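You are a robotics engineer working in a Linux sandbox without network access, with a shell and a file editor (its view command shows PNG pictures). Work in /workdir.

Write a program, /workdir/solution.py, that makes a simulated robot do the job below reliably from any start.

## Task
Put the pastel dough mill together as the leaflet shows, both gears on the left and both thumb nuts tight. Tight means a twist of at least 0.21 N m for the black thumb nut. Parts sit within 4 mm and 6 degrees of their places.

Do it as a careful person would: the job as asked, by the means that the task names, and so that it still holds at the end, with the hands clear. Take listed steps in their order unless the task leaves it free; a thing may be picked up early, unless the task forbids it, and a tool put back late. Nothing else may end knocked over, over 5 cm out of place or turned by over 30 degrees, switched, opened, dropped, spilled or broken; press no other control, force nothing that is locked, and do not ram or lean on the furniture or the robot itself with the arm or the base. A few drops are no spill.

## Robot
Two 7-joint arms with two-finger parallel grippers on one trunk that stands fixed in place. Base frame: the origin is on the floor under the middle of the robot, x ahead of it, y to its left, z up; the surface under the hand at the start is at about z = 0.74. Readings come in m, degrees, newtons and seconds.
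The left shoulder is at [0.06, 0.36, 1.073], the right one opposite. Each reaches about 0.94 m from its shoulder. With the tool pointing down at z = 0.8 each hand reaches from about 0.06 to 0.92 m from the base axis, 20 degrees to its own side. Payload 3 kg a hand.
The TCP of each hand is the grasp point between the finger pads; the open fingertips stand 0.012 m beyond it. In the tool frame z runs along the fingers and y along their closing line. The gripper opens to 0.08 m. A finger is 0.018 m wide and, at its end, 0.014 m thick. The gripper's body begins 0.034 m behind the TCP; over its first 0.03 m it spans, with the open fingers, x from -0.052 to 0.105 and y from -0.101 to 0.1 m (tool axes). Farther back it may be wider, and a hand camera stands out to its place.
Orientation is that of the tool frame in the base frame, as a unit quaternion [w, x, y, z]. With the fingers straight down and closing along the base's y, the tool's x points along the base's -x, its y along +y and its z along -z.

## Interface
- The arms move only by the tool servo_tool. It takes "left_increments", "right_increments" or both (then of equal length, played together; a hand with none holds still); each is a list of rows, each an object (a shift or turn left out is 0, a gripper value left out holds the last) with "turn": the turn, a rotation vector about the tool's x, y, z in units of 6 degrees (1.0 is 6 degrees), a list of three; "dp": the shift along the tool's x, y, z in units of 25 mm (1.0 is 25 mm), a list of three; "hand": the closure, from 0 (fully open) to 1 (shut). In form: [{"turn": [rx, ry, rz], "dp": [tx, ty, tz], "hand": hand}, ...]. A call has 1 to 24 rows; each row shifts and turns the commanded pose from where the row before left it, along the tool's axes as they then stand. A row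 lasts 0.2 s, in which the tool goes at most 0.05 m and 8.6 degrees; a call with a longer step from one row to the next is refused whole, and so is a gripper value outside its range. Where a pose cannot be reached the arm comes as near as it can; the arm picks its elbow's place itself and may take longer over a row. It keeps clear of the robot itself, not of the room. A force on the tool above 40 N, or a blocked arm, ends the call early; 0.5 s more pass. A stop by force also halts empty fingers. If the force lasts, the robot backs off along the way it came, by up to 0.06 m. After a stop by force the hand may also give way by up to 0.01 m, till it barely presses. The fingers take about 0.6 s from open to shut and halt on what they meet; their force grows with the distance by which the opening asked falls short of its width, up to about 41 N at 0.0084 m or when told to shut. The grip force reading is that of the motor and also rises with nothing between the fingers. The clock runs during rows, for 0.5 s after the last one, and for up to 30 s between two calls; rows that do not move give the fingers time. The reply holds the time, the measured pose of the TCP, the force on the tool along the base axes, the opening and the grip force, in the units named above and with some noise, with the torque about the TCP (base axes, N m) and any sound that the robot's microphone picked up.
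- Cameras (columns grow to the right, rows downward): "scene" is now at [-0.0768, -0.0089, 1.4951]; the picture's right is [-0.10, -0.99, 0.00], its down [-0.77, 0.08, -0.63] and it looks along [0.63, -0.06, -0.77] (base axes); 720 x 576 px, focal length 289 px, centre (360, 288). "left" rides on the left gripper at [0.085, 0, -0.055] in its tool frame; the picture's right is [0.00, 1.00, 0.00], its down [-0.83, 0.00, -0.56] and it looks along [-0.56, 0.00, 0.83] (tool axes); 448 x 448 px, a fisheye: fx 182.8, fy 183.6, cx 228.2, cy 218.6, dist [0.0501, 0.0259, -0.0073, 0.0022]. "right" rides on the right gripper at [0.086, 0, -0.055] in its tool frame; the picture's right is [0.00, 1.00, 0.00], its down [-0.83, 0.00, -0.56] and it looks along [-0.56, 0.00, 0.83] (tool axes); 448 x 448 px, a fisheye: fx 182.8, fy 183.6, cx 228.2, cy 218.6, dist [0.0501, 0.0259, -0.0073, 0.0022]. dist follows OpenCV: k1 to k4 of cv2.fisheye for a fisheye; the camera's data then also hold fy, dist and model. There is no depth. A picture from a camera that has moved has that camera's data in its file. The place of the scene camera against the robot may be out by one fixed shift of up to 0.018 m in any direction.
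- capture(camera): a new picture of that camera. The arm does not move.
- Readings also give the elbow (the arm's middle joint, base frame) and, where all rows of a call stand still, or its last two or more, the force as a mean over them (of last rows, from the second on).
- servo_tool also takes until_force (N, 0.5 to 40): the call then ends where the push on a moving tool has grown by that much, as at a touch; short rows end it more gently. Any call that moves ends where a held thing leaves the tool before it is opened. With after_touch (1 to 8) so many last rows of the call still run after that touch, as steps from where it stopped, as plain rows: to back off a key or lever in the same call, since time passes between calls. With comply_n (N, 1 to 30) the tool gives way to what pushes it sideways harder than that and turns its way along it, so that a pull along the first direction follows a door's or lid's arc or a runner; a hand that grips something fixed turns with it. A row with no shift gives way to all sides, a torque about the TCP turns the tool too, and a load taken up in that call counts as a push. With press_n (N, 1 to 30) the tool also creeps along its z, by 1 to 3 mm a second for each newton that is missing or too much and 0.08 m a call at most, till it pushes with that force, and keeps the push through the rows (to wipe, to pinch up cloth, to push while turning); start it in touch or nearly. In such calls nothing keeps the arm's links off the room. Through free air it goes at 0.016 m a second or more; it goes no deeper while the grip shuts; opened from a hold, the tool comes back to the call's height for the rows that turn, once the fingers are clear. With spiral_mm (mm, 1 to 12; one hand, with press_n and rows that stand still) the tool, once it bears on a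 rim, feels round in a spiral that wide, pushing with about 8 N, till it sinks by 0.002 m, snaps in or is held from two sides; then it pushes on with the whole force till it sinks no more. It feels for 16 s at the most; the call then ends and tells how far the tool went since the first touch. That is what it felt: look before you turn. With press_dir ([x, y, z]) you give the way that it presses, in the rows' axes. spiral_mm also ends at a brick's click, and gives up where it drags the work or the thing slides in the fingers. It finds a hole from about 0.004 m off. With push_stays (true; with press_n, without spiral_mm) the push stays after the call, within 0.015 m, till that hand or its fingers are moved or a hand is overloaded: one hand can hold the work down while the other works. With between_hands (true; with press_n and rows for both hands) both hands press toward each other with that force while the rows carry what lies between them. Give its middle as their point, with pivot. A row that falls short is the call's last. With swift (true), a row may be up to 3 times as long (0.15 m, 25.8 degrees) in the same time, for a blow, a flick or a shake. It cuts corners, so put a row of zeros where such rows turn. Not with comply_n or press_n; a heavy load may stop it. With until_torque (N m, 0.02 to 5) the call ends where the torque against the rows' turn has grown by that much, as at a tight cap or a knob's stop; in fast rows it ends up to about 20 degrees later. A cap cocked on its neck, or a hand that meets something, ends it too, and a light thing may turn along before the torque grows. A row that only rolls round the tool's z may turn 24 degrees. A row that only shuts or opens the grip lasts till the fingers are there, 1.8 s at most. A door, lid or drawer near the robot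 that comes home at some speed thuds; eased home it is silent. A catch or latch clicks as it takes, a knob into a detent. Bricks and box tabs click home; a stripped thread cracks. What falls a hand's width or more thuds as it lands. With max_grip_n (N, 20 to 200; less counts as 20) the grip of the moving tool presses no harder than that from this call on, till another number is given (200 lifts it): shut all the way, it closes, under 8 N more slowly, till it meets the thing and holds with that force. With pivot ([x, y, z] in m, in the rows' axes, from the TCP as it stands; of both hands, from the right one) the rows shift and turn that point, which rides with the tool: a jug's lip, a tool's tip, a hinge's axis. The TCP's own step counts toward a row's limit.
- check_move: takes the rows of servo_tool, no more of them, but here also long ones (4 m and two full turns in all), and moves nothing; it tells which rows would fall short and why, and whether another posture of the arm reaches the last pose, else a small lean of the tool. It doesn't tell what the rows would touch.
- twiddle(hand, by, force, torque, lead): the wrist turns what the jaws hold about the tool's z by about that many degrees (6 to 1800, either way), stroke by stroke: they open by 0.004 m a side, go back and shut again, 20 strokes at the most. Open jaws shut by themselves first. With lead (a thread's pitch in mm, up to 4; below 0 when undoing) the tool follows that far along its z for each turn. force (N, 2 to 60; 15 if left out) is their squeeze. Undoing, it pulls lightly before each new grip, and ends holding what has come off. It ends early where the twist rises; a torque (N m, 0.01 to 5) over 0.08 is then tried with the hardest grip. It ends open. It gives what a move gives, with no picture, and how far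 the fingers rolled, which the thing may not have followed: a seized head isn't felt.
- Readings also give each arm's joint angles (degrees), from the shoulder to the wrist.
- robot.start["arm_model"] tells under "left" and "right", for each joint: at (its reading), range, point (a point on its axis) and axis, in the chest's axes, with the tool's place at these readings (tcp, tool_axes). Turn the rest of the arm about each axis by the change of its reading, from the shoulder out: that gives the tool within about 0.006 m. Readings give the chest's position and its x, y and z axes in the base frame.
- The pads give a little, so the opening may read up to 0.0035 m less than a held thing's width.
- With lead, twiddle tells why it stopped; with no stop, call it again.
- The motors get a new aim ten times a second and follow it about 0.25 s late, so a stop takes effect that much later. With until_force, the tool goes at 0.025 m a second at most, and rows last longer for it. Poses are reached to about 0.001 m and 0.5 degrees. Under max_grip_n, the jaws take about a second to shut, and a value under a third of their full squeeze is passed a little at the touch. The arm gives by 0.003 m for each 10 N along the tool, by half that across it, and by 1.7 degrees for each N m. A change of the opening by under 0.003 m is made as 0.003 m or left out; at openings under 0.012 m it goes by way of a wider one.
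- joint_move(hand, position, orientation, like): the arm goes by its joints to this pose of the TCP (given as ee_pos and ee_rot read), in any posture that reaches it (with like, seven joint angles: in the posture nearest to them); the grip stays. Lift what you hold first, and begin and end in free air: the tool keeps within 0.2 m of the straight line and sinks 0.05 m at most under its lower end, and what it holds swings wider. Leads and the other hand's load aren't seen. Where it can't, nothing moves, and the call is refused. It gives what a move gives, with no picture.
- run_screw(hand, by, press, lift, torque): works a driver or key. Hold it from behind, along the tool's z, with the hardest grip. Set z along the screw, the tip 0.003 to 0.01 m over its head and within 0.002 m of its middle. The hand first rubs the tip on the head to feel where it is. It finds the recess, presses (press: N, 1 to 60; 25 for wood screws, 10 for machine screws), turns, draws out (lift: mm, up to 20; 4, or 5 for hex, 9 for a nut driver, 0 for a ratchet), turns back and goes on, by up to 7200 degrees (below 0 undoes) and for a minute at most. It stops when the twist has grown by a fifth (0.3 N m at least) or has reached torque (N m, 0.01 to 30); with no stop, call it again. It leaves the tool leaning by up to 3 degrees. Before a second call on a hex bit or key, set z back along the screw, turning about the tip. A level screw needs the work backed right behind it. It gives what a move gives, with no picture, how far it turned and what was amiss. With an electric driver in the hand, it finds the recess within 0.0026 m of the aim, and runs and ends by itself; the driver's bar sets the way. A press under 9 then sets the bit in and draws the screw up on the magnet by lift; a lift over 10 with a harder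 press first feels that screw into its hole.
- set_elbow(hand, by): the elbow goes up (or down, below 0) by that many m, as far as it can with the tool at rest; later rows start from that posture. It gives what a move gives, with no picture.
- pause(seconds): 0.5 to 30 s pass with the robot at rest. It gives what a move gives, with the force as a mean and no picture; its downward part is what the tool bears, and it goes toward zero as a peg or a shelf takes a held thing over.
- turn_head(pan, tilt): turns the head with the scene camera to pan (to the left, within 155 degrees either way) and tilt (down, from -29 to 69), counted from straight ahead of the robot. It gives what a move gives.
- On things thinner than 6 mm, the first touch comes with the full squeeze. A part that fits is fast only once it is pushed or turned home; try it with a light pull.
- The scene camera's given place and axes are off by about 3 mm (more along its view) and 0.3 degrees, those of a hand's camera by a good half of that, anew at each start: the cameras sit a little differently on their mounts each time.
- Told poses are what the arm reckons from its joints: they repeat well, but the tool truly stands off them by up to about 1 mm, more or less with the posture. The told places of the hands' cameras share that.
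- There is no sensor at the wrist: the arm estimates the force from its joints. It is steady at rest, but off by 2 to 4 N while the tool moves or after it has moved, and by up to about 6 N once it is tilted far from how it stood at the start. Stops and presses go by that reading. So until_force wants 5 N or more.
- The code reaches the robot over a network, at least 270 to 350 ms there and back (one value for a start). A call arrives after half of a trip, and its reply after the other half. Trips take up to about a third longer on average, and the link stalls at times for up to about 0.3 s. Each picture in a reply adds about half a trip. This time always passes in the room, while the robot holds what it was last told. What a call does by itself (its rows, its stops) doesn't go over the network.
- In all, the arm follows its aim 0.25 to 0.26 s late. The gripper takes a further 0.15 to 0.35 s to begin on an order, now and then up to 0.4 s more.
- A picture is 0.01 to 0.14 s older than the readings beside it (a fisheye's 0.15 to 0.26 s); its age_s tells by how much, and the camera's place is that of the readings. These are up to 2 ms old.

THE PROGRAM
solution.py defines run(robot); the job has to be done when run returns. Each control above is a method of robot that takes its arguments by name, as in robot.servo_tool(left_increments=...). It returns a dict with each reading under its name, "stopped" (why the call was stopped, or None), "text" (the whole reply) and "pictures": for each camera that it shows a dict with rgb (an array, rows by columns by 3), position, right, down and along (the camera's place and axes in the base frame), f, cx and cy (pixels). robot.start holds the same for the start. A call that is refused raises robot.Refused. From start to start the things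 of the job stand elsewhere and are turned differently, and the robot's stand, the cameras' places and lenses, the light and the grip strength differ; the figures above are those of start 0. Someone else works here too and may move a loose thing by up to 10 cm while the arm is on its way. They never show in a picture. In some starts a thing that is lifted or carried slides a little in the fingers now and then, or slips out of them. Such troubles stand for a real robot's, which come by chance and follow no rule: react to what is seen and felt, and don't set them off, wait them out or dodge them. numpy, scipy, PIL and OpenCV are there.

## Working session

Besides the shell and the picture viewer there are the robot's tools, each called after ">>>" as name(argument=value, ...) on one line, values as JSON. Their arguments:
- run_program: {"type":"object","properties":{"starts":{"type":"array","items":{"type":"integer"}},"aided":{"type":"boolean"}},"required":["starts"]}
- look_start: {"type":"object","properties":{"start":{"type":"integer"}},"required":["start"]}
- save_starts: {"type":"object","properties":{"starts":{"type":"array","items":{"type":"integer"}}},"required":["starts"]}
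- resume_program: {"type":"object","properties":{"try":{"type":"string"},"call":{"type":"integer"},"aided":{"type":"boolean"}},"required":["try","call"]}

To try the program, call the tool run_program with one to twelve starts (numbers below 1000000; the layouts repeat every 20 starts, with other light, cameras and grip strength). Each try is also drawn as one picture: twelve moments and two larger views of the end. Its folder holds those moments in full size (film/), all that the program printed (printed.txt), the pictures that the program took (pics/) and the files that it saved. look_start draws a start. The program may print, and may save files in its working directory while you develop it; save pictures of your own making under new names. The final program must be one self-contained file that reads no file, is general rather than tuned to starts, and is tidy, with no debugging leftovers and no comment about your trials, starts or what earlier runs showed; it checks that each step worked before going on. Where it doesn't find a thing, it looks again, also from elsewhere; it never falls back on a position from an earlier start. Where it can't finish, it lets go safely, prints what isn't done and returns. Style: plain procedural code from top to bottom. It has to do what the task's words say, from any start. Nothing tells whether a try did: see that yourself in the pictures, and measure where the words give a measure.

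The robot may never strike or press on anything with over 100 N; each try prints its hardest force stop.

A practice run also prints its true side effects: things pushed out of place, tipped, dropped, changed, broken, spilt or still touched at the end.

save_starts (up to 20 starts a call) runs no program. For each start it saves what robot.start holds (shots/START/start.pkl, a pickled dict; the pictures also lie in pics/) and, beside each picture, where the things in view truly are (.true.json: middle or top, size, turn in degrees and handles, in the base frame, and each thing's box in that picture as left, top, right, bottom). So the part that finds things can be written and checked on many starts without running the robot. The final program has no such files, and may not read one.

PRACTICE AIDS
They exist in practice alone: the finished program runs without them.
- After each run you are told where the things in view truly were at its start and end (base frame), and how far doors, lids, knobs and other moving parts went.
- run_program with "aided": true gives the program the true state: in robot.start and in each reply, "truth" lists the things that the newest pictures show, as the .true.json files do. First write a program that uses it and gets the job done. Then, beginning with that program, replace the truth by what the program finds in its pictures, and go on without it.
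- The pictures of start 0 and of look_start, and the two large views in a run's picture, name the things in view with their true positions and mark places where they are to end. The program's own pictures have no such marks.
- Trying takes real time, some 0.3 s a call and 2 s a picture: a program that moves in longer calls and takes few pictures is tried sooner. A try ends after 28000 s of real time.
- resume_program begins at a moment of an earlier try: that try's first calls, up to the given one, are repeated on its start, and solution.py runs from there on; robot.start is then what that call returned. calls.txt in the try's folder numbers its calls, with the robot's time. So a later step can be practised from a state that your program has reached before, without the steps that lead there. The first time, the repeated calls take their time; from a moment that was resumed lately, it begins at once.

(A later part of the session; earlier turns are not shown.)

```bash
cd /workdir && cat src/a_shapes.py src/b_pictures.py
```

```text
"""Puts the pastel dough mill together in the order of its leaflet.

Lengths are in mm and angles in degrees. Poses are 4 x 4 matrices in the robot's base frame, with z counted
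from the table top. Things are found by matching their shapes to the pictures of the two hand cameras.
"""
from functools import lru_cache
from itertools import product
from types import SimpleNamespace

import cv2
import numpy as np
from scipy.spatial.transform import Rotation

TABLE = np.array([0.0, 0.0, 740.0])
X, Y, Z = np.eye(3)
S = SimpleNamespace()


# ---------------------------------------------------------------- poses

def shift(x=0.0, y=0.0, z=0.0):
    T = np.eye(4)
    T[:3, 3] = x, y, z
    return T


def turn(vector):
    """The turn about a vector by as many degrees as it is long."""
    T = np.eye(4)
    T[:3, :3] = cv2.Rodrigues(np.radians(np.array(vector, float)))[0]
    return T


def turn_of(T):
    return np.degrees(Rotation.from_matrix(T[:3, :3]).as_rotvec())


def inv(T):
    return np.linalg.inv(T)


def carry(T, points):
    return points @ T[:3, :3].T + T[:3, 3]


def norm(v):
    return np.linalg.norm(v, axis=-1)


def angle(a, b):
    return np.degrees(np.arccos(np.clip(a @ b / norm(a) / norm(b), -1, 1)))


DOWN = turn(180 * Y)


# ---------------------------------------------------------------- shapes

GREEN, RED, GOLD, BLACK, PALE, WOOD, STEEL, BARE, HOLE, SPACE = range(10)
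SIGNS = list(product((-1, 1), repeat=2))


def box(colour, xs, ys, zs):
    """A solid is (colour, the axis about which it is round, its low corner, its high corner)."""
    spans = np.array([sorted(s) if np.ndim(s) else (-s, s) for s in (xs, ys, zs)], float)
    return colour, None, spans[:, 0], spans[:, 1]


def rod(colour, axis, span, radius, centre=(0, 0)):
    spans = [(c - radius, c + radius) for c in centre]
    spans.insert(axis, span)
    return (colour, axis) + box(colour, *spans)[2:]


def block(colour, height, bridge):
    return ([box(colour, 6.5, 10.5, bridge)]
            + [box(colour, (6.5 * s, 12.5 * s), 10.5, (0, height)) for s in (-1, 1)]
            + [box(colour, (12.5 * s, 18 * s), (7.5 * t, 10.5 * t), (0, height)) for s, t in SIGNS])


def roller(end):
    return [rod(STEEL, 0, (-61, 61), 20), rod(STEEL, 0, (-90, end), 6), rod(BLACK, 0, (-99, -90), 20)]


SHAPES = {
    'frame': [box(GREEN, 62, 115, (0, 8)), box(GOLD, (-61, -57.5), 45, (8, 24))]
    + [box(GREEN, (13.5 * s, 31.5 * s), (68.5 * t, 81.5 * t), (8, 128)) for s, t in SIGNS]
    + [box(GREEN, 13.5, (68.5 * s, 81.5 * s), (8, 40)) for s in (-1, 1)]
    + [rod(STEEL, 2, (128, 144.5), 3.7, (-22 * s, 75 * s)) for s in (-1, 1)]
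    + [rod(STEEL, 2, (8, 9), 3.6, (51.3 * s, 104.7 * t)) for s, t in SIGNS],
    'leaflet': [box(PALE, 210, (0, 298), (-1, 0))]
    + [box(SPACE, 212, (13 * k, 298 - 29 * k), (-25 * k - 25, -25 * k - 1)) for k in range(7)],
    'roller rest': [box(WOOD, (69 * s, 81 * s), 62, (0, 34)) for s in (-1, 1)]
    + [box(WOOD, 69, (32 * s, 48 * s), (0, 8)) for s in (-1, 1)]
    + [box(WOOD, (69 * s, 81 * s), (y * t, (y + 9) * t), (34, 43)) for s, t in SIGNS for y in (24, 47)],
    'plate rest': [box(WOOD, (34 * s, 46 * s), 40, (0, 14)) for s in (-1, 1)],
    'flour pan': [box(PALE, 55, 28, (0, 1.5))]
    + [box(PALE, 55, (26.5 * s, 28 * s), (1.5, 22)) for s in (-1, 1)]
    + [box(PALE, (53.5 * s, 55 * s), 26.5, (1.5, 22)) for s in (-1, 1)],
    'bottom bearing': block(GOLD, 22, (0, 15.5)),
    'spacer block': block(PALE, 42, (6.5, 35.5)),
    'top bearing': block(RED, 22, (6.5, 22)) + [rod(RED, 2, (22, 43), 7)],
    'plain roller': roller(87),
    'hand wheel roller': roller(96) + [rod(RED, 0, (96, 103.5), 34.5), rod(SPACE, 0, (103.5, 134), 29)],
    'top plate': [box(GREEN, 92, 29, (0, 8))]
    + [rod(HOLE, 2, (0, 8), 8.7, (75 * s, 0)) for s in (-1, 1)]
    + [rod(HOLE, 2, (0, 8), 4.5, (75 * s, 22 * s)) for s in (-1, 1)],
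    'thumb nut': [rod(BLACK, 2, (0, 12), 10.5), rod(BLACK, 2, (12, 25), 15.4), rod(HOLE, 2, (0, 25), 4)],
}
PALM = [box(SPACE, 22, 104, (-70, -34)), box(SPACE, 32, 104, (-105, -70)), box(SPACE, (-52, -22), 16, (-80, -34))]
WRIST = [box(SPACE, (77, 108), 12, (-80, -60)), box(SPACE, (84, 103), 12, (-60, -50)),
         box(SPACE, (30, 77), 4, (-97, -71)), rod(SPACE, 2, (-130, -100), 46), rod(SPACE, 2, (-260, -130), 56)]


def fingers(opening):
    steps = ((0, 14, 12, -6), (0, 20, -6, -16), (4, 27, -16, -34))
    return [box(SPACE, 9, ((opening / 2 + a) * s, (opening / 2 + b) * s), (z0, z1))
            for a, b, z0, z1 in steps for s in (-1, 1)]


def seen_solids(kind):
    return [s for s in SHAPES[kind] if s[0] < HOLE]


def inside(solids, points):
    found = np.zeros(len(points), bool)
    for _, axis, lo, hi in solids:
        u = (2 * points - lo - hi) / (hi - lo)
        found |= (np.abs(u).max(1) < 1) & (axis is None or (u * u).sum(1) - u[:, axis] ** 2 < 1)
    return found


def crossing(solid, start, way, slack=0.0):
    """At which multiples of way the lines from start enter and leave a solid."""
    _, axis, lo, hi = solid
    half = ((hi - lo) / 2 - slack).astype(way.dtype)
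    start = (start - (lo + hi) / 2).astype(way.dtype)
    enter, leave = -np.inf, np.inf
    for k in range(3) if axis is None else (axis,):
        rate = 1 / (way[..., k] + 1e-9)
        middle, reach = -start[..., k] * rate, half[k] * np.abs(rate)
        enter, leave = np.maximum(enter, middle - reach), np.minimum(leave, middle + reach)
    if axis is not None:
        i, j = (axis + 1) % 3, (axis + 2) % 3
        square = way[..., i] ** 2 + way[..., j] ** 2 + 1e-12
        middle = -(start[..., i] * way[..., i] + start[..., j] * way[..., j]) / square
        gap = middle ** 2 - (start[..., i] ** 2 + start[..., j] ** 2 - half[i] ** 2) / square
        reach = np.sign(gap) * np.sqrt(np.abs(gap))
        enter, leave = np.maximum(enter, middle - reach), np.minimum(leave, middle + reach)
    return enter, leave


def skin(solid, step):
    """Points all over the surface of a solid."""
    _, axis, lo, hi = solid
    lines = [np.linspace(-1, 1, int(np.ceil(size / step)) + 1) for size in hi - lo]
    u = np.vstack([np.stack(np.meshgrid(*[(-1, 1) if i == k else lines[i] for i in range(3)]), -1).reshape(-1, 3)
                   for k in range(3)])
    if axis is not None:
        across = np.arange(3) != axis
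        u[:, across] /= np.maximum(norm(u[:, across]), 1)[:, None]
    return (lo + hi) / 2 + np.unique(u, axis=0) * (hi - lo) / 2


@lru_cache(None)
def cloud(kind, step):
    return np.vstack([skin(s, step * (3 if kind == 'leaflet' else 1)) for s in SHAPES[kind] if s[0] != HOLE])


@lru_cache(None)
def middle(kind):
    points = np.vstack([s[2:] for s in seen_solids(kind)])
    return (points.min(0) + points.max(0)) / 2


@lru_cache(None)
def extent(kind):
    return norm(np.ptp(np.vstack([s[2:] for s in seen_solids(kind)]), axis=0))


@lru_cache(None)
def creases(kind):
    """Points 1 mm apart along the sharp edges of a shape, each with the direction of its edge."""
    found = []
    for colour, axis, lo, hi in SHAPES[kind]:
        for k in () if colour == SPACE else range(3) if axis is None else (axis,):
            way, a, b = np.roll(np.eye(3), -k, 0)
            centre, half = (lo + hi) / 2, (hi - lo) / 2
            if axis is None:
                for s, t in SIGNS:
                    points = centre + half * (s * a + t * b) + np.outer(np.arange(0.7 - half[k], half[k] - 0.5), way)
                    filled = sum(inside(seen_solids(kind), points + 0.15 * (i * a + j * b)) for i, j in SIGNS)
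                    found += [np.r_[p, way] for p in points[filled % 2 == 1]]
            else:
                radius = half @ a
                for s, t in product((-1, 1), np.arange(0, 2 * np.pi, 1 / radius)):
                    out = np.cos(t) * a + np.sin(t) * b
                    point = centre + s * half * way + radius * out
                    if colour != HOLE or s > 0 or kind == 'thumb nut':
                        found.append(np.r_[point, np.cross(way, out)])
    return np.array(found)


def outline(kind, eye, stride):
    """The edge points of a shape that an eye sees, with their directions, in the shape's own frame."""
    found = [creases(kind)[::stride]]
    for _, axis, lo, hi in seen_solids(kind):
        if axis is not None:
            way, a, b = np.roll(np.eye(3), -axis, 0)
            centre, half = (lo + hi) / 2, (hi - lo) / 2
            u, v = (eye - centre) @ a, (eye - centre) @ b
            along = np.outer(np.arange(0.7 - half[axis], half[axis] - 0.5, stride), way)
            for s in (-1, 1):
                t = np.arctan2(v, u) + s * np.arccos(min(1, half @ a / np.hypot(u, v)))
                points = centre + along + half @ a * (np.cos(t) * a + np.sin(t) * b)
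                found.append(np.c_[points, np.tile(way, (len(points), 1))])
    found = np.vstack(found)
    clear = np.ones(len(found), bool)
    for solid in seen_solids(kind):
        enter, leave = crossing(solid, found[:, :3], eye - found[:, :3], 0.08)
        clear &= leave <= np.maximum(enter, 0)
    return found[clear, :3], found[clear, 3:]


# ---------------------------------------------------------------- pictures

FAR = 1e4


def grid(centre, reach, step, heights=(0,)):
    lines = [np.arange(c - r, c + r + 1e-6, step) for c, r in zip(centre, np.broadcast_to(reach, 2))]
    return np.stack(np.meshgrid(*lines, heights), -1).reshape(-1, 3).astype(float)


def bend(lens, theta):
    return theta * np.polyval(np.r_[lens['dist'][::-1], 1].astype(theta.dtype), theta * theta)


def pixel_rays(lens):
    rows, cols = np.indices(lens['rgb'].shape[:2])
    x, y = (cols - lens['cx']) / lens['f'], (rows - lens['cy']) / lens['fy']
    radius = np.hypot(x, y) + 1e-9
    thetas = np.linspace(0, 1.6, 800)
    theta = np.interp(radius, bend(lens, thetas), thetas)
    return np.dstack([np.sin(theta) * x / radius, np.sin(theta) * y / radius, np.cos(theta)]).astype(np.float32)


def camera(view):
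    return view['told'] @ S.mount[view['hand']]


def project(view, points):
    """The pixels of points and their distances from the camera."""
    lens = view['lens']
    q = carry(inv(camera(view)).astype(points.dtype), points)
    radius = np.hypot(q[..., 0], q[..., 1]) + 1e-6
    scale = bend(lens, np.minimum(np.arctan2(radius, q[..., 2]), 1.6)) / radius
    pixels = np.stack([lens['f'] * scale * q[..., 0] + lens['cx'], lens['fy'] * scale * q[..., 1] + lens['cy']], -1)
    return pixels, np.hypot(radius, q[..., 2])


def lookup(image, pixels):
    cols = np.clip(pixels[..., 0] + 0.5, 0, image.shape[1] - 1).astype(np.int32)
    rows = np.clip(pixels[..., 1] + 0.5, 0, image.shape[0] - 1).astype(np.int32)
    return image[rows, cols]


def render(view, solids, T):
    """For each pixel the distance to the solids at pose T, and their colour there."""
    depth = np.full(view['rays'].shape[:2], FAR, np.float32)
    colours = np.full(depth.shape, -1, np.int8)
    eye = inv(T) @ camera(view)
    lattice = np.array(list(product(np.linspace(0, 1, 4), repeat=3)))
    for solid in solids:
        pixels = project(view, carry(T, solid[2] + lattice * (solid[3] - solid[2])))[0]
        pad = 2 + 0.05 * np.ptp(pixels, axis=0)
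        (x0, y0), (x1, y1) = np.maximum([pixels.min(0) - pad, pixels.max(0) + pad], 0).astype(int)
        window = np.s_[y0:y1, x0:x1]
        enter, leave = crossing(solid, eye[:3, 3], view['rays'][window] @ eye[:3, :3].T.astype(np.float32))
        hit = (enter < leave) & (enter > 0) & (enter < depth[window])
        depth[window][hit], colours[window][hit] = enter[hit], solid[0]
    return depth, colours


def grow(image, pixels):
    return cv2.dilate(image, cv2.getStructuringElement(cv2.MORPH_ELLIPSE, (2 * pixels + 1,) * 2))


def band(value, *corners):
    """Rises from 0 to 1 between the first two corners, and falls again between the last two."""
    return np.interp(value, corners, (0, 1, 1, 0)).astype(np.float32)


def colour_maps(view):
    """How much each pixel looks like each colour, judged against the table top as this camera sees it."""
    tone = np.log(cv2.GaussianBlur(view['rgb'], (0, 0), 0.5) + 6)
    if view['hand'] not in S.table_tone:
        pixels, distance = project(view, grid((550, 0), (170, 520), 10))
        S.table_tone[view['hand']] = np.median(lookup(tone, pixels)[distance < lookup(view['free'], pixels)], axis=0)
    tone -= S.table_tone[view['hand']]
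    tone = np.dstack([tone.mean(2), tone[..., 0] - tone[..., 1], tone[..., 1] - tone[..., 2]])
    near_table = (tone[..., 0] > -0.6) & (np.abs(tone[..., 1]) < 0.06) & (np.abs(tone[..., 2]) < 0.065)
    sums = np.dstack([tone, np.ones_like(tone[..., 0])]) * (near_table & (view['free'] == FAR))[..., None]
    sums = cv2.resize(cv2.GaussianBlur(sums[::4, ::4], (0, 0), 6), tone.shape[1::-1])
    light, red, yellow = np.moveaxis(tone - sums[..., :3] / (sums[..., 3:] + 0.03), -1, 0)
    grey = band(red, -0.22, -0.12, 0.08, 0.18)
    bare = band(red, -0.08, -0.04, 0.04, 0.08) * band(yellow, -0.06, -0.03, 0.05, 0.1) * band(light, -0.7, -0.4, 0.2, 0.4)
    return np.dstack([
        band(red, -9, -8, -0.26, -0.12),
        band(red, 0.3, 0.48, 8, 9),
        band(yellow, 0.25, 0.4, 8, 9) * band(red, -0.15, 0, 0.4, 0.55),
        band(light, -9, -8, -0.6, -0.3) * grey * band(yellow + 0.15 * light, -9, -8, -0.13, -0.07),
        band(yellow, -9, -8, -0.06, -0.02) * grey * band(light, -1.0, -0.6, 8, 9),
        band(red, 0.05, 0.12, 0.3, 0.42) * band(yellow, 0.03, 0.1, 0.36, 0.5),
        1 - bare,
        bare])


def make_view(hand, picture, tool, opening):
    """A picture with its camera, with how far each pixel sees past the hand, and with its colours."""
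    told = shift(*(np.array(picture['position']) * 1000 - TABLE))
    told[:3, :3] = Rotation.from_matrix(np.c_[picture['right'], picture['down'], picture['along']]).as_matrix()
    if hand not in S.rays:
        S.rays[hand] = pixel_rays(picture)
    rgb = cv2.GaussianBlur(picture['rgb'].astype(np.float32), (0, 0), 0.5)
    view = dict(hand=hand, lens=picture, told=told, tool=tool, rays=S.rays[hand], rgb=rgb)
    depth = render(view, PALM + fingers(opening), tool)[0]
    depth[view['rays'][..., 2] < 0.43] = depth[[0, -1]] = depth[:, [0, -1]] = 0
    view['free'] = -grow(-depth, 3)
    view['colours'] = colour_maps(view)
    return view


def among(views, things):
    """Copies of the views in which these things hide what is behind them and account for their own colours."""
    views = [dict(view, free=view['free'].copy(), colours=view['colours'].copy()) for view in views]
    for view, thing in product(views, things):
        solids = seen_solids(thing.kind)
        depth = render(view, solids, thing.pose)[0]
        view['free'] = np.minimum(view['free'], -grow(-depth, 1))
        colours = {STEEL} | {solid[0] for solid in solids}
        if thing.kind in ('leaflet', 'plain roller', 'hand wheel roller', 'flour pan'):
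            colours |= set(range(STEEL)) if thing.kind == 'leaflet' else {PALE, BLACK}
        depth = np.minimum(depth, render(view, [s for s in SHAPES[thing.kind] if s[0] == SPACE], thing.pose)[0])
        rows, cols = np.nonzero(grow((depth < FAR).astype(np.uint8), 2))
        view['colours'][rows[:, None], cols[:, None], list(colours)] = np.nan
    return views


def agreement(views, points, colours):
    """How well the views show these colours at these points; where they hardly show a point, a third."""
    total = weight = 0
    for view in views:
        pixels, distance = project(view, points.astype(np.float32))
        cols, rows = np.moveaxis(np.clip(pixels + 0.5, 0, len(view['free']) - 1).astype(np.int32), -1, 0)
        value = view['colours'][rows, cols, colours]
        share = ((distance < view['free'][rows, cols] + 3) & (value >= 0)) / distance ** 2
        total, weight = total + share * np.nan_to_num(value), weight + share
    return (total + 1e-6 / 3) / (weight + 1e-6)
```

```bash
cd /workdir && cat src/c_matching.py src/d_finding.py src/e_moving.py
```

```text
# ---------------------------------------------------------------- matching shapes to pictures

LOOSE = (20, 20, 20, 20, 20, 20)
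FLAT = (20, 20, 0.05, 0.02, 0.02, 20)


def edge_points(view, kind, T):
    """The edge points of a shape in a view: places, pixels, normals, and pixels per mm along the normals."""
    eye = camera(view)[:3, 3]
    stride = max(1.5 * norm(eye - carry(T, middle(kind))) / view['lens']['f'], len(creases(kind)) / 1500, 1)
    points, ways = outline(kind, carry(inv(T), eye), round(stride))
    points, ways = carry(T, points), ways @ T[:3, :3].T
    pixels, distance = project(view, points)
    seen = distance < lookup(view['free'], pixels) + 1
    points, ways, pixels = points[seen], ways[seen], pixels[seen]
    slopes = (project(view, points[:, None] + 0.1 * np.eye(3))[0] - pixels[:, None]) * 10
    along = np.einsum('nk,nkd->nd', ways, slopes)
    normals = along[:, ::-1] * (-1, 1) / (norm(along)[:, None] + 1e-9)
    return points, pixels, normals, np.einsum('nkd,nd->nk', slopes, normals)


def edge_profiles(view, pixels, normals, reach):
    """Steps along the normals, and at each step how steep an edge of the picture lies there and just where."""
    steps = np.arange(-reach - 0.75, reach + 0.76, 0.25)
    profile = np.zeros((len(pixels), len(steps), 3), np.float32)
    for aside in (-0.7, 0.7) if len(pixels) else ():
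        at = (pixels + aside * normals[:, ::-1] * (-1, 1))[:, None] + steps[:, None] * normals[:, None]
        profile += cv2.remap(view['rgb'], at.astype(np.float32), None, cv2.INTER_CUBIC) / 2
    slope = norm(profile[:, 4:] - profile[:, :-4])
    before, here, after = slope[:, :-2], slope[:, 1:-1], slope[:, 2:]
    between = np.clip(0.5 * (before - after) / np.minimum(before + after - 2 * here, -1e-6), -1, 1)
    return here * ((here >= before) & (here > after)), steps[3:-3] + 0.25 * between


def clarity(slope):
    return np.clip((slope - 2.5) / 7, 0, 1)


def nearest_edges(view, pixels, normals, reach):
    """How far along each normal the picture has an edge, and how clear that edge is, from 0 to 1."""
    slopes, offsets = edge_profiles(view, pixels, normals, reach)
    best = np.arange(len(pixels)), (np.sqrt(slopes) * np.exp(-0.5 * (offsets / (0.6 * reach)) ** 2)).argmax(1)
    return offsets[best], clarity(slopes[best])


def pixel_rates(points, slopes, about):
    """How far edge points move in the picture for each mm along and each degree about the axes of a pose."""
    return np.c_[slopes @ about[:3, :3], np.radians(np.cross(points - about[:3, 3], slopes) @ about[:3, :3])]


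def nudged(T, step, about):
    return about @ shift(*step[:3]) @ turn(step[3:6]) @ inv(about) @ T


def sweep(kind, T, views, spans, about=None):
    """Tries all small moves within spans, along and about the axes of about, and takes the one that meets most edges."""
    about = shift(*carry(T, middle(kind))) if about is None else about
    moves = np.array(list(product(*[np.linspace(-span, span, 15) if span else [0] for span in spans])), np.float32)
    merit = -norm(moves / (np.array(spans) + 1e-9))
    for view in views:
        points, pixels, normals, slopes = (a[::1 + len(a) // 300] for a in edge_points(view, kind, T))
        if len(points) > 10:
            offsets = moves @ pixel_rates(points, slopes, about).T.astype(np.float32)
            reach = min(np.ceil(np.abs(offsets).max()) + 2, 30)
            edges = np.sqrt(np.clip(edge_profiles(view, pixels, normals, reach)[0] - 2.5, 0, 25) / 25)
            edges = cv2.filter2D(edges, -1, np.exp(-np.linspace(-2, 2, 17) ** 2 * 150 / (50 + reach ** 2))[None])
            columns = np.clip((offsets + reach) * 4 + 0.5, 0, edges.shape[1] - 1).astype(np.int32)
            merit = merit + np.minimum(edges, 1)[np.arange(len(points)), columns].sum(1)
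    return nudged(T, moves[merit.argmax()].astype(float), about)


def fit(kind, T, views, spread, reaches=(3, 2, 1.5, 1.5), about=None, mounts=False):
    """Moves a shape till its edges lie on those in the views. spread tells how far it may shift along and turn
    about the axes of the pose about. With mounts, the cameras' seats on the hands are corrected too."""
    about = shift(*carry(T, middle(kind))) if about is None else about
    firmness = 1 / np.r_[spread, [2, 2, 2, 0.3, 0.3, 0.3] * 2] ** 2
    moved = np.zeros(18)
    for reach in reaches:
        matrix, pull = np.diag(firmness), -firmness * moved
        for view in views:
            points, pixels, normals, slopes = edge_points(view, kind, T)
            offset, clear = nearest_edges(view, pixels, normals, reach)
            seat = -pixel_rates(points, slopes, camera(view)) * mounts
            rates = np.c_[pixel_rates(points, slopes, about), seat * (view['hand'] == 'left'), seat * (view['hand'] == 'right')]
            weighted = rates.T * clear / (1 + (offset / (0.3 * reach)) ** 2)
            matrix, pull = matrix + weighted @ rates, pull + weighted @ offset
        step = np.linalg.solve(matrix, pull)
        moved += step
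        T = nudged(T, step, about)
        for hand, k in (('left', 6), ('right', 12)) if mounts else ():
            S.mount[hand] = S.mount[hand] @ shift(*step[k:k + 3]) @ turn(step[k + 3:k + 6])
    return T


def grades(kind, T, views):
    """How well a shape at T matches the views, each from 0 to 1: its colours, its edges, the edges seen on it."""
    sums = np.zeros((4, 2))
    for view in views:
        depth, colours = render(view, seen_solids(kind), T)
        x, y, w, h = cv2.boundingRect((depth < view['free']).astype(np.uint8))
        if w < 2 or h < 2:
            continue
        corner = np.maximum((x - 5, y - 5), 0)
        window = np.s_[corner[1]:y + h + 5, corner[0]:x + w + 5]
        depth, colours, free, maps = depth[window], colours[window], view['free'][window], view['colours'][window]
        for colour in np.unique(colours[depth < free]):
            mask = ((depth < free) & (colours == colour)).astype(np.uint8)
            rim = (grow(mask, 4) > grow(mask, 1)) & (depth == FAR) & (free > grow(depth * mask, 4))
            for k, values in enumerate((maps[..., colour][mask > 0], maps[..., colour][rim])):
                sums[k] += np.array([np.nansum(values), np.sum(values >= 0)]) * (0.1 if colour == STEEL else 1)
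        _, pixels, normals, _ = edge_points(view, kind, T)
        offset, clear = nearest_edges(view, pixels, normals, 1.5)
        sums[2] += np.sum(clear * np.exp(-(offset / 0.8) ** 2)), len(pixels)
        drawn = np.zeros(depth.shape, np.uint8)
        drawn[tuple(lookup(np.dstack(np.indices(depth.shape)), pixels - corner).T)] = 1
        slope = np.hypot(*[norm(cv2.Sobel(view['rgb'][window], -1, i, 1 - i)) / 8 for i in (0, 1)])
        slope = np.clip(slope - 2.5, 0, 12) * grow((depth < free).astype(np.uint8), 1)
        sums[3] += np.sum(slope * cv2.dilate(drawn, np.ones((3, 3)))), np.sum(slope)
    on, around, edges, explained = sums[:, 0] / (sums[:, 1] + (20, 5, 10, 200))
    return np.array([on - around, edges, explained])


def grade(kind, T, views):
    return grades(kind, T, views) @ (0.4, 0.45, 0.15)


@lru_cache(None)
def marks(kind):
    """Some points just under the surface of a shape for each of its colours, the most telling colour first."""
    if kind == 'leaflet':
        foot = np.r_[np.linspace(-204, 204, 16), [-204, 204] * 4][:, None] * X
        return {PALE: foot + 5 * Y, BARE: np.r_[foot[:16] + (0, -10, 8), foot[16:] * 1.09]}
    found = {}
    for colour, axis, lo, hi in sorted(seen_solids(kind), key=lambda solid: solid[0]):
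        inset = np.minimum((hi - lo) * 0.3, 2)
        found.setdefault(colour, []).append(skin((colour, axis, lo + inset, hi - inset), 3))
    chosen = {}
    for colour, groups in found.items():
        points = np.vstack(groups)
        gaps, chosen[colour] = norm(points - points.mean(0)), []
        for _ in range(48 // len(found)):
            chosen[colour].append(points[gaps.argmax()])
            gaps = np.minimum(gaps, norm(points - chosen[colour][-1]))
    return {colour: np.array(points) for colour, points in chosen.items()}


def resting(kind, T):
    """The pose T moved up or down till the shape stands on the table."""
    solids = np.vstack([skin(solid, 4) for solid in seen_solids(kind)])
    return shift(z=-carry(T, solids)[:, 2].min()) @ T


@lru_cache(None)
def ways_to_lie(kind, fallen):
    """The poses in which a thing can lie, apart from its yaw and its place on the table."""
    on_end, on_side, on_head = turn(90 * Y), turn(90 * X), turn(180 * Y)
    turns = {'bottom bearing': [on_end, on_side, on_head], 'spacer block': [on_end, on_side],
             'top bearing': [on_end, on_side, turn(125 * Y), turn(100 * X), on_head], 'thumb nut': [on_side, on_head],
             'flour pan': [on_side, on_head], 'top plate': [on_head]}.get(kind, []) * fallen
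    raised = {'top plate': [shift(z=14)], 'plain roller': [shift(z=40)],
              'hand wheel roller': [shift(z=40), resting(kind, turn(-4.3 * Y))]}.get(kind, [])
    if kind == 'leaflet':
        return [shift(z=5) @ turn(61 * X)]
    return raised + [resting(kind, T) for T in [np.eye(4)] * (kind != 'hand wheel roller') + turns]


def colour_merit(kind, views, poses):
    """For an array of poses, how well the colours in the views agree with a shape there."""
    groups = marks(kind)
    points = np.vstack(list(groups.values()))
    placed = points @ np.swapaxes(poses[..., :3, :3], -1, -2) + poses[..., None, :3, 3]
    seen = agreement(views, placed, np.repeat(list(groups), len(points) // len(groups)))
    return seen.reshape(seen.shape[:-1] + (len(groups), -1)).mean(-1).prod(-1)


def climb(kind, views, T, size):
    """Slides and turns a shape to where its colours agree best."""
    for step in (6, 4, 4, 3, 2, 1):
        centre = shift(*carry(T, middle(kind)))
        poses = np.array([shift(x * step, y * step) @ centre @ turn(yaw * step * 120 / size * Z) @ inv(centre) @ T
                          for x, y, yaw in product((0, -1, 1), repeat=3)])
        T = poses[colour_merit(kind, views, poses).argmax()]
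    return T


def guesses(kind, views, spots, fallen, count):
    """The likeliest poses of a thing by its colours alone. spots are places on which it may lie."""
    colour, anchor = next((c, (p.min(0) + p.max(0)) / 2) for c, p in marks(kind).items())
    size = extent(kind)
    yaws = {'frame': np.arange(-24, 25, 4), 'leaflet': np.arange(-130, -49, 5), 'thumb nut': np.arange(0, 180, 20)}
    yaws = yaws.get(kind, np.arange(0, 360, 6 if size > 100 else 20))
    found = []
    for lying in ways_to_lie(kind, fallen):
        lying = shift(*-carry(lying, anchor)[:2]) @ lying
        likely = agreement(views, spots + carry(lying, anchor), colour)
        if kind == 'leaflet':
            likely *= agreement(views, spots - 20 * X, BARE) > 0.5
        places = spots[likely > max(0.35, 0.5 * likely.max())]
        if not len(places):
            continue
        places = places[np.random.default_rng(0).permutation(len(places))[:250]]
        poses = np.array([shift(*place) for place in places])[:, None] @ [turn(yaw * Z) @ lying for yaw in yaws]
        poses, kept = poses.reshape(-1, 4, 4), []
        for T in poses[np.argsort(-colour_merit(kind, views, poses))[:200]]:
            if len(kept) < count and all(apart(kind, T, other) > 0.15 * size for other in kept):
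                kept.append(T)
        found += [climb(kind, views, T, size) for T in kept]
    merits = [colour_merit(kind, views, T) for T in found]
    return [T for T, merit in zip(found, merits) if merit > 0.7 * max(merits)]


def alike(kind):
    """The turns of a shape that leave it as it was."""
    if kind == 'thumb nut':
        return [turn(yaw * Z) for yaw in range(0, 360, 15)]
    if kind in ('frame', 'leaflet', 'plain roller', 'hand wheel roller'):
        return [np.eye(4)]
    turns = [np.eye(4), turn(180 * Z)]
    return turns + [T @ shift(z=42) @ turn(180 * X) for T in turns if kind == 'spacer block']


def apart(kind, A, B):
    """How far the points of a shape at pose A lie from their like at pose B."""
    points = np.vstack(list(marks(kind).values()))
    if kind in ('plain roller', 'hand wheel roller'):
        points = points * X
    return min(norm(carry(A @ T, points) - carry(B, points)).max() for T in alike(kind))


def settle(kind, T, views):
    """Fits a shape that lies on something level, from up to some mm off."""
    T = sweep(kind, T, views, (9, 9, 0, 0, 0, min(20, 1200 / extent(kind))))
    return fit(kind, T, views, FLAT)


def best_match(kind, poses, views):
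    """The grade and the pose of the best fit that starts from one of these poses."""
    fits = [settle(kind, T, views) for T in poses]
    return max([(grade(kind, T, views), T) for T in fits], key=lambda match: match[0], default=(0, None))


# ---------------------------------------------------------------- finding things

def find_table(views):
    """The outline of the table top."""
    spots = grid((600, 0), (500, 800), 5)
    bare = agreement(views, spots, BARE).reshape(321, 201) > 0.65
    bare = cv2.morphologyEx(bare.astype(np.uint8), cv2.MORPH_OPEN, np.ones((5, 5)))
    _, patches, sizes, _ = cv2.connectedComponentsWithStats(bare)
    large = (patches > 0) & (sizes[patches, cv2.CC_STAT_AREA] > 1500)
    return cv2.approxPolyDP(cv2.convexHull(spots[large.ravel(), :2].astype(np.float32)), 4, True)[:, 0]


def on_table(points, margin=0.0):
    sides = np.roll(S.table, -1, 0) - S.table
    inward = sides[:, ::-1] * (-1, 1) / norm(sides)[:, None]
    return (points[..., :2] @ inward.T - (S.table * inward).sum(1)).min(-1) > margin


def blank_surroundings(view):
    """Takes the colours of floor and walls out of a view."""
    eye = camera(view)
    ways = view['rays'] @ eye[:3, :3].T
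    off = ~on_table(eye[:3, 3] + ways * (eye[2, 3] / np.maximum(-ways[..., 2:], 1e-3)), 3)
    return dict(view, colours=np.where(off[..., None], np.nan, view['colours']))


# ---------------------------------------------------------------- moving the arms

SIDE = {'left': 1, 'right': -1}
OTHER = {'left': 'right', 'right': 'left'}
MAP_CORNER, MAP_CELL, MAP_SIZE = np.array([0.0, -900.0]), 1.5, (800, 1200)


class Setback(Exception):
    """A step did not go as planned."""


def call(name, **arguments):
    reply = getattr(S.robot, name)(**arguments)
    S.read.update(reply)
    return reply


def tool(hand):
    T = shift(*(np.array(S.read[hand + '_ee_pos']) * 1000 - TABLE))
    T[:3, :3] = Rotation.from_quat(np.roll(S.read[hand + '_ee_rot'], -1)).as_matrix()
    return T


def opening(hand):
    return S.read[hand + '_width'] * 1000


def look(hand):
    view = make_view(hand, call('capture', camera=hand)['pictures'][hand], tool(hand), opening(hand))
    return view if S.table is None else blank_surroundings(view)


def set_opening(hand, width):
    call('servo_tool', **{hand + '_increments': [{'hand': float(np.clip(1 - width / 80, 0, 1))}]})


def rows_through(start, poses):
    steps = [inv(A) @ B for A, B in zip([start] + poses, poses)]
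    return [{'dp': (T[:3, 3] / 25).tolist(), 'turn': (turn_of(T) / 6).tolist()} for T in steps]


def line(A, B, stride, swing=6.0):
    """Poses from A to B, at most stride mm and swing degrees apart."""
    way, spin = B[:3, 3] - A[:3, 3], turn_of(inv(A) @ B)
    count = max(1, int(np.ceil(max(norm(way) / stride, norm(spin) / swing))))
    return [shift(*way * k / count) @ A @ turn(spin * k / count) for k in range(1, count + 1)]


def note_stop(hand, reply):
    """Takes the hand's pose as its aim after a call that ended on its own terms."""
    S.aim[hand] = tool(hand)
    if 'left the tool' in (reply['stopped'] or ''):
        raise Setback('it slipped out of the fingers')


def follow(hand, poses, **options):
    """Takes the hand through the poses. Tells whether it got to the last one."""
    for k in range(0, len(poses), 24):
        reply = call('servo_tool', **{hand + '_increments': rows_through(S.aim[hand], poses[k:k + 24])}, **options)
        aim = poses[k:k + 24][-1]
        miss = tool(hand)[:3, 3] - aim[:3, 3]
        if reply['stopped'] or norm(miss) > 6 or norm(turn_of(inv(aim) @ tool(hand))) > 2.5:
            note_stop(hand, reply)
            return False
        S.aim[hand] = aim
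    return True


def ease(hand, goal, stride=5.0):
    """Moves straight and slowly, and stops at a touch. Tells whether the hand got there."""
    return follow(hand, line(S.aim[hand], goal, stride, 2), until_force=9)


def map_cells(points):
    return tuple(np.clip((points[..., k] - MAP_CORNER[k]) / MAP_CELL, 0, MAP_SIZE[k] - 1).astype(np.int32) for k in (0, 1))


def height_map(things, margin):
    """The height of the highest thing within margin of each place on the table."""
    heights = np.zeros(MAP_SIZE, np.float32)
    for thing in things:
        points = carry(thing.pose, cloud(thing.kind, 2.0))
        np.maximum.at(heights, map_cells(points), points[:, 2] + 12 * (thing.kind == 'leaflet'))
    return grow(heights, max(1, round(margin / MAP_CELL)))


def clearance(heights, T, points):
    points = carry(T, points)
    return (points[:, 2] - heights[map_cells(points)]).min()


@lru_cache(None)
def finger_points(width):
    return np.vstack([skin(solid, 4) for solid in fingers(width)])


@lru_cache(None)
def hand_points():
    return np.vstack([skin(solid, 8) for solid in PALM + WRIST])


def polar(hand, T):
    """A tool pose as distance and bearing from the shoulder, roll of the wrist, height and lean."""
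    x, y = T[:2, 3] - (60, 360 * SIDE[hand])
    bearing = np.degrees(np.arctan2(y, x))
    axis = np.cross(-Z, T[:3, 2])
    lean = axis / (norm(axis) + 1e-12) * angle(-Z, T[:3, 2])
    yaw = turn_of(turn(-lean) @ T @ DOWN)[2]
    centre = -45 * SIDE[hand]
    return np.r_[np.hypot(x, y), bearing, (yaw - bearing - centre + 180) % 360 - 180 + centre, T[2, 3], lean[:2]]


def from_polar(hand, values):
    radius, bearing, roll, z = values[:4]
    x, y = radius * np.cos(np.radians(bearing)), radius * np.sin(np.radians(bearing))
    return shift(60 + x, 360 * SIDE[hand] + y, z) @ turn(np.r_[values[4:], 0]) @ turn((bearing + roll) * Z) @ DOWN


def arc(hand, A, B, stride, swing):
    """Poses from A to B that swing round the shoulder and keep the wrist within its range."""
    a, b = polar(hand, A), polar(hand, B)
    d = b - a
    length = norm(np.r_[d[0], np.radians(d[1]) * max(a[0], b[0]), d[3]])
    count = max(1, int(np.ceil(max(length / stride, np.hypot(d[1] + d[2], norm(d[4:])) / swing))))
    return [from_polar(hand, a + d * k / count) for k in range(1, count + 1)]


def paced(poses, stride, swing):
    """Rows along a finely divided path, which speed up and slow down gently."""
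    fine = [poses[0]] + [T for A, B in zip(poses, poses[1:]) for T in line(A, B, 1.5, 0.5)]
    work = np.cumsum([0] + [max(norm(B[:3, 3] - A[:3, 3]) / stride, norm(turn_of(inv(A) @ B)) / swing)
                            for A, B in zip(fine, fine[1:])])
    pace = np.ones(int(np.ceil(work[-1])) + 1)
    pace[[0, -1]] = 0.5
    return [fine[min(k, len(fine) - 1)] for k in np.searchsorted(work, np.cumsum(pace) / pace.sum() * work[-1] - 1e-9)]


def travel(hand, goal):
    """Takes the hand, and what it holds, over everything on the way to a pose, no higher than it must."""
    load = S.held if S.held is not None and S.held.hand == hand else None
    heights = height_map([thing for thing in S.things if thing is not load], 14)
    points = np.vstack([hand_points(), finger_points(round(opening(hand)))])
    if load:
        points = np.vstack([points, carry(load.grip, cloud(load.kind, 4.0))])
    else:
        heights = np.maximum(heights, 70)
    path = [S.aim[hand]] + arc(hand, S.aim[hand], goal, 10, 5)
    need = np.array([T[2, 3] + 16 - clearance(heights, T, points) for T in path])
    need[[0, -1]] = np.maximum(need[[0, -1]], (path[0][2, 3], goal[2, 3]))
    if not load:
        need = np.maximum(need, [T[2, 3] for T in path])
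    order = np.arange(len(need))
    need = np.minimum(np.maximum.accumulate(need), np.maximum.accumulate(need[::-1])[::-1])
    need = (need - 14 * np.maximum(np.abs(order - order[:, None]) - 1, 0)).max(1)
    need[0] = max(need[0], path[0][2, 3])
    route = [path[0]] + [shift(z=z - T[2, 3]) @ T for z, T in zip(need, path)]
    if not follow(hand, paced(route, *((22, 6) if load else (38, 7.8)))):
        raise Setback('the %s arm was held up on its way' % hand)
    if need[-1] > goal[2, 3] + 0.5 and not ease(hand, goal):
        raise Setback('the %s hand touched something on its way down' % hand)


def within_reach(hand, poses):
    """Whether the arm can go through these poses in turn."""
    path = [T for A, B in zip([S.aim[hand]] + poses, poses) for T in arc(hand, A, B, 250, 70)]
    try:
        return 'every row is in reach' in call('check_move', **{hand + '_increments': rows_through(S.aim[hand], path)})['text']
    except S.robot.Refused:
        return False


def park(hand):
    goal = shift(400, 620 * SIDE[hand], 350) @ DOWN
    if norm(S.aim[hand][:3, 3] - goal[:3, 3]) > 30:
        travel(hand, goal)
```

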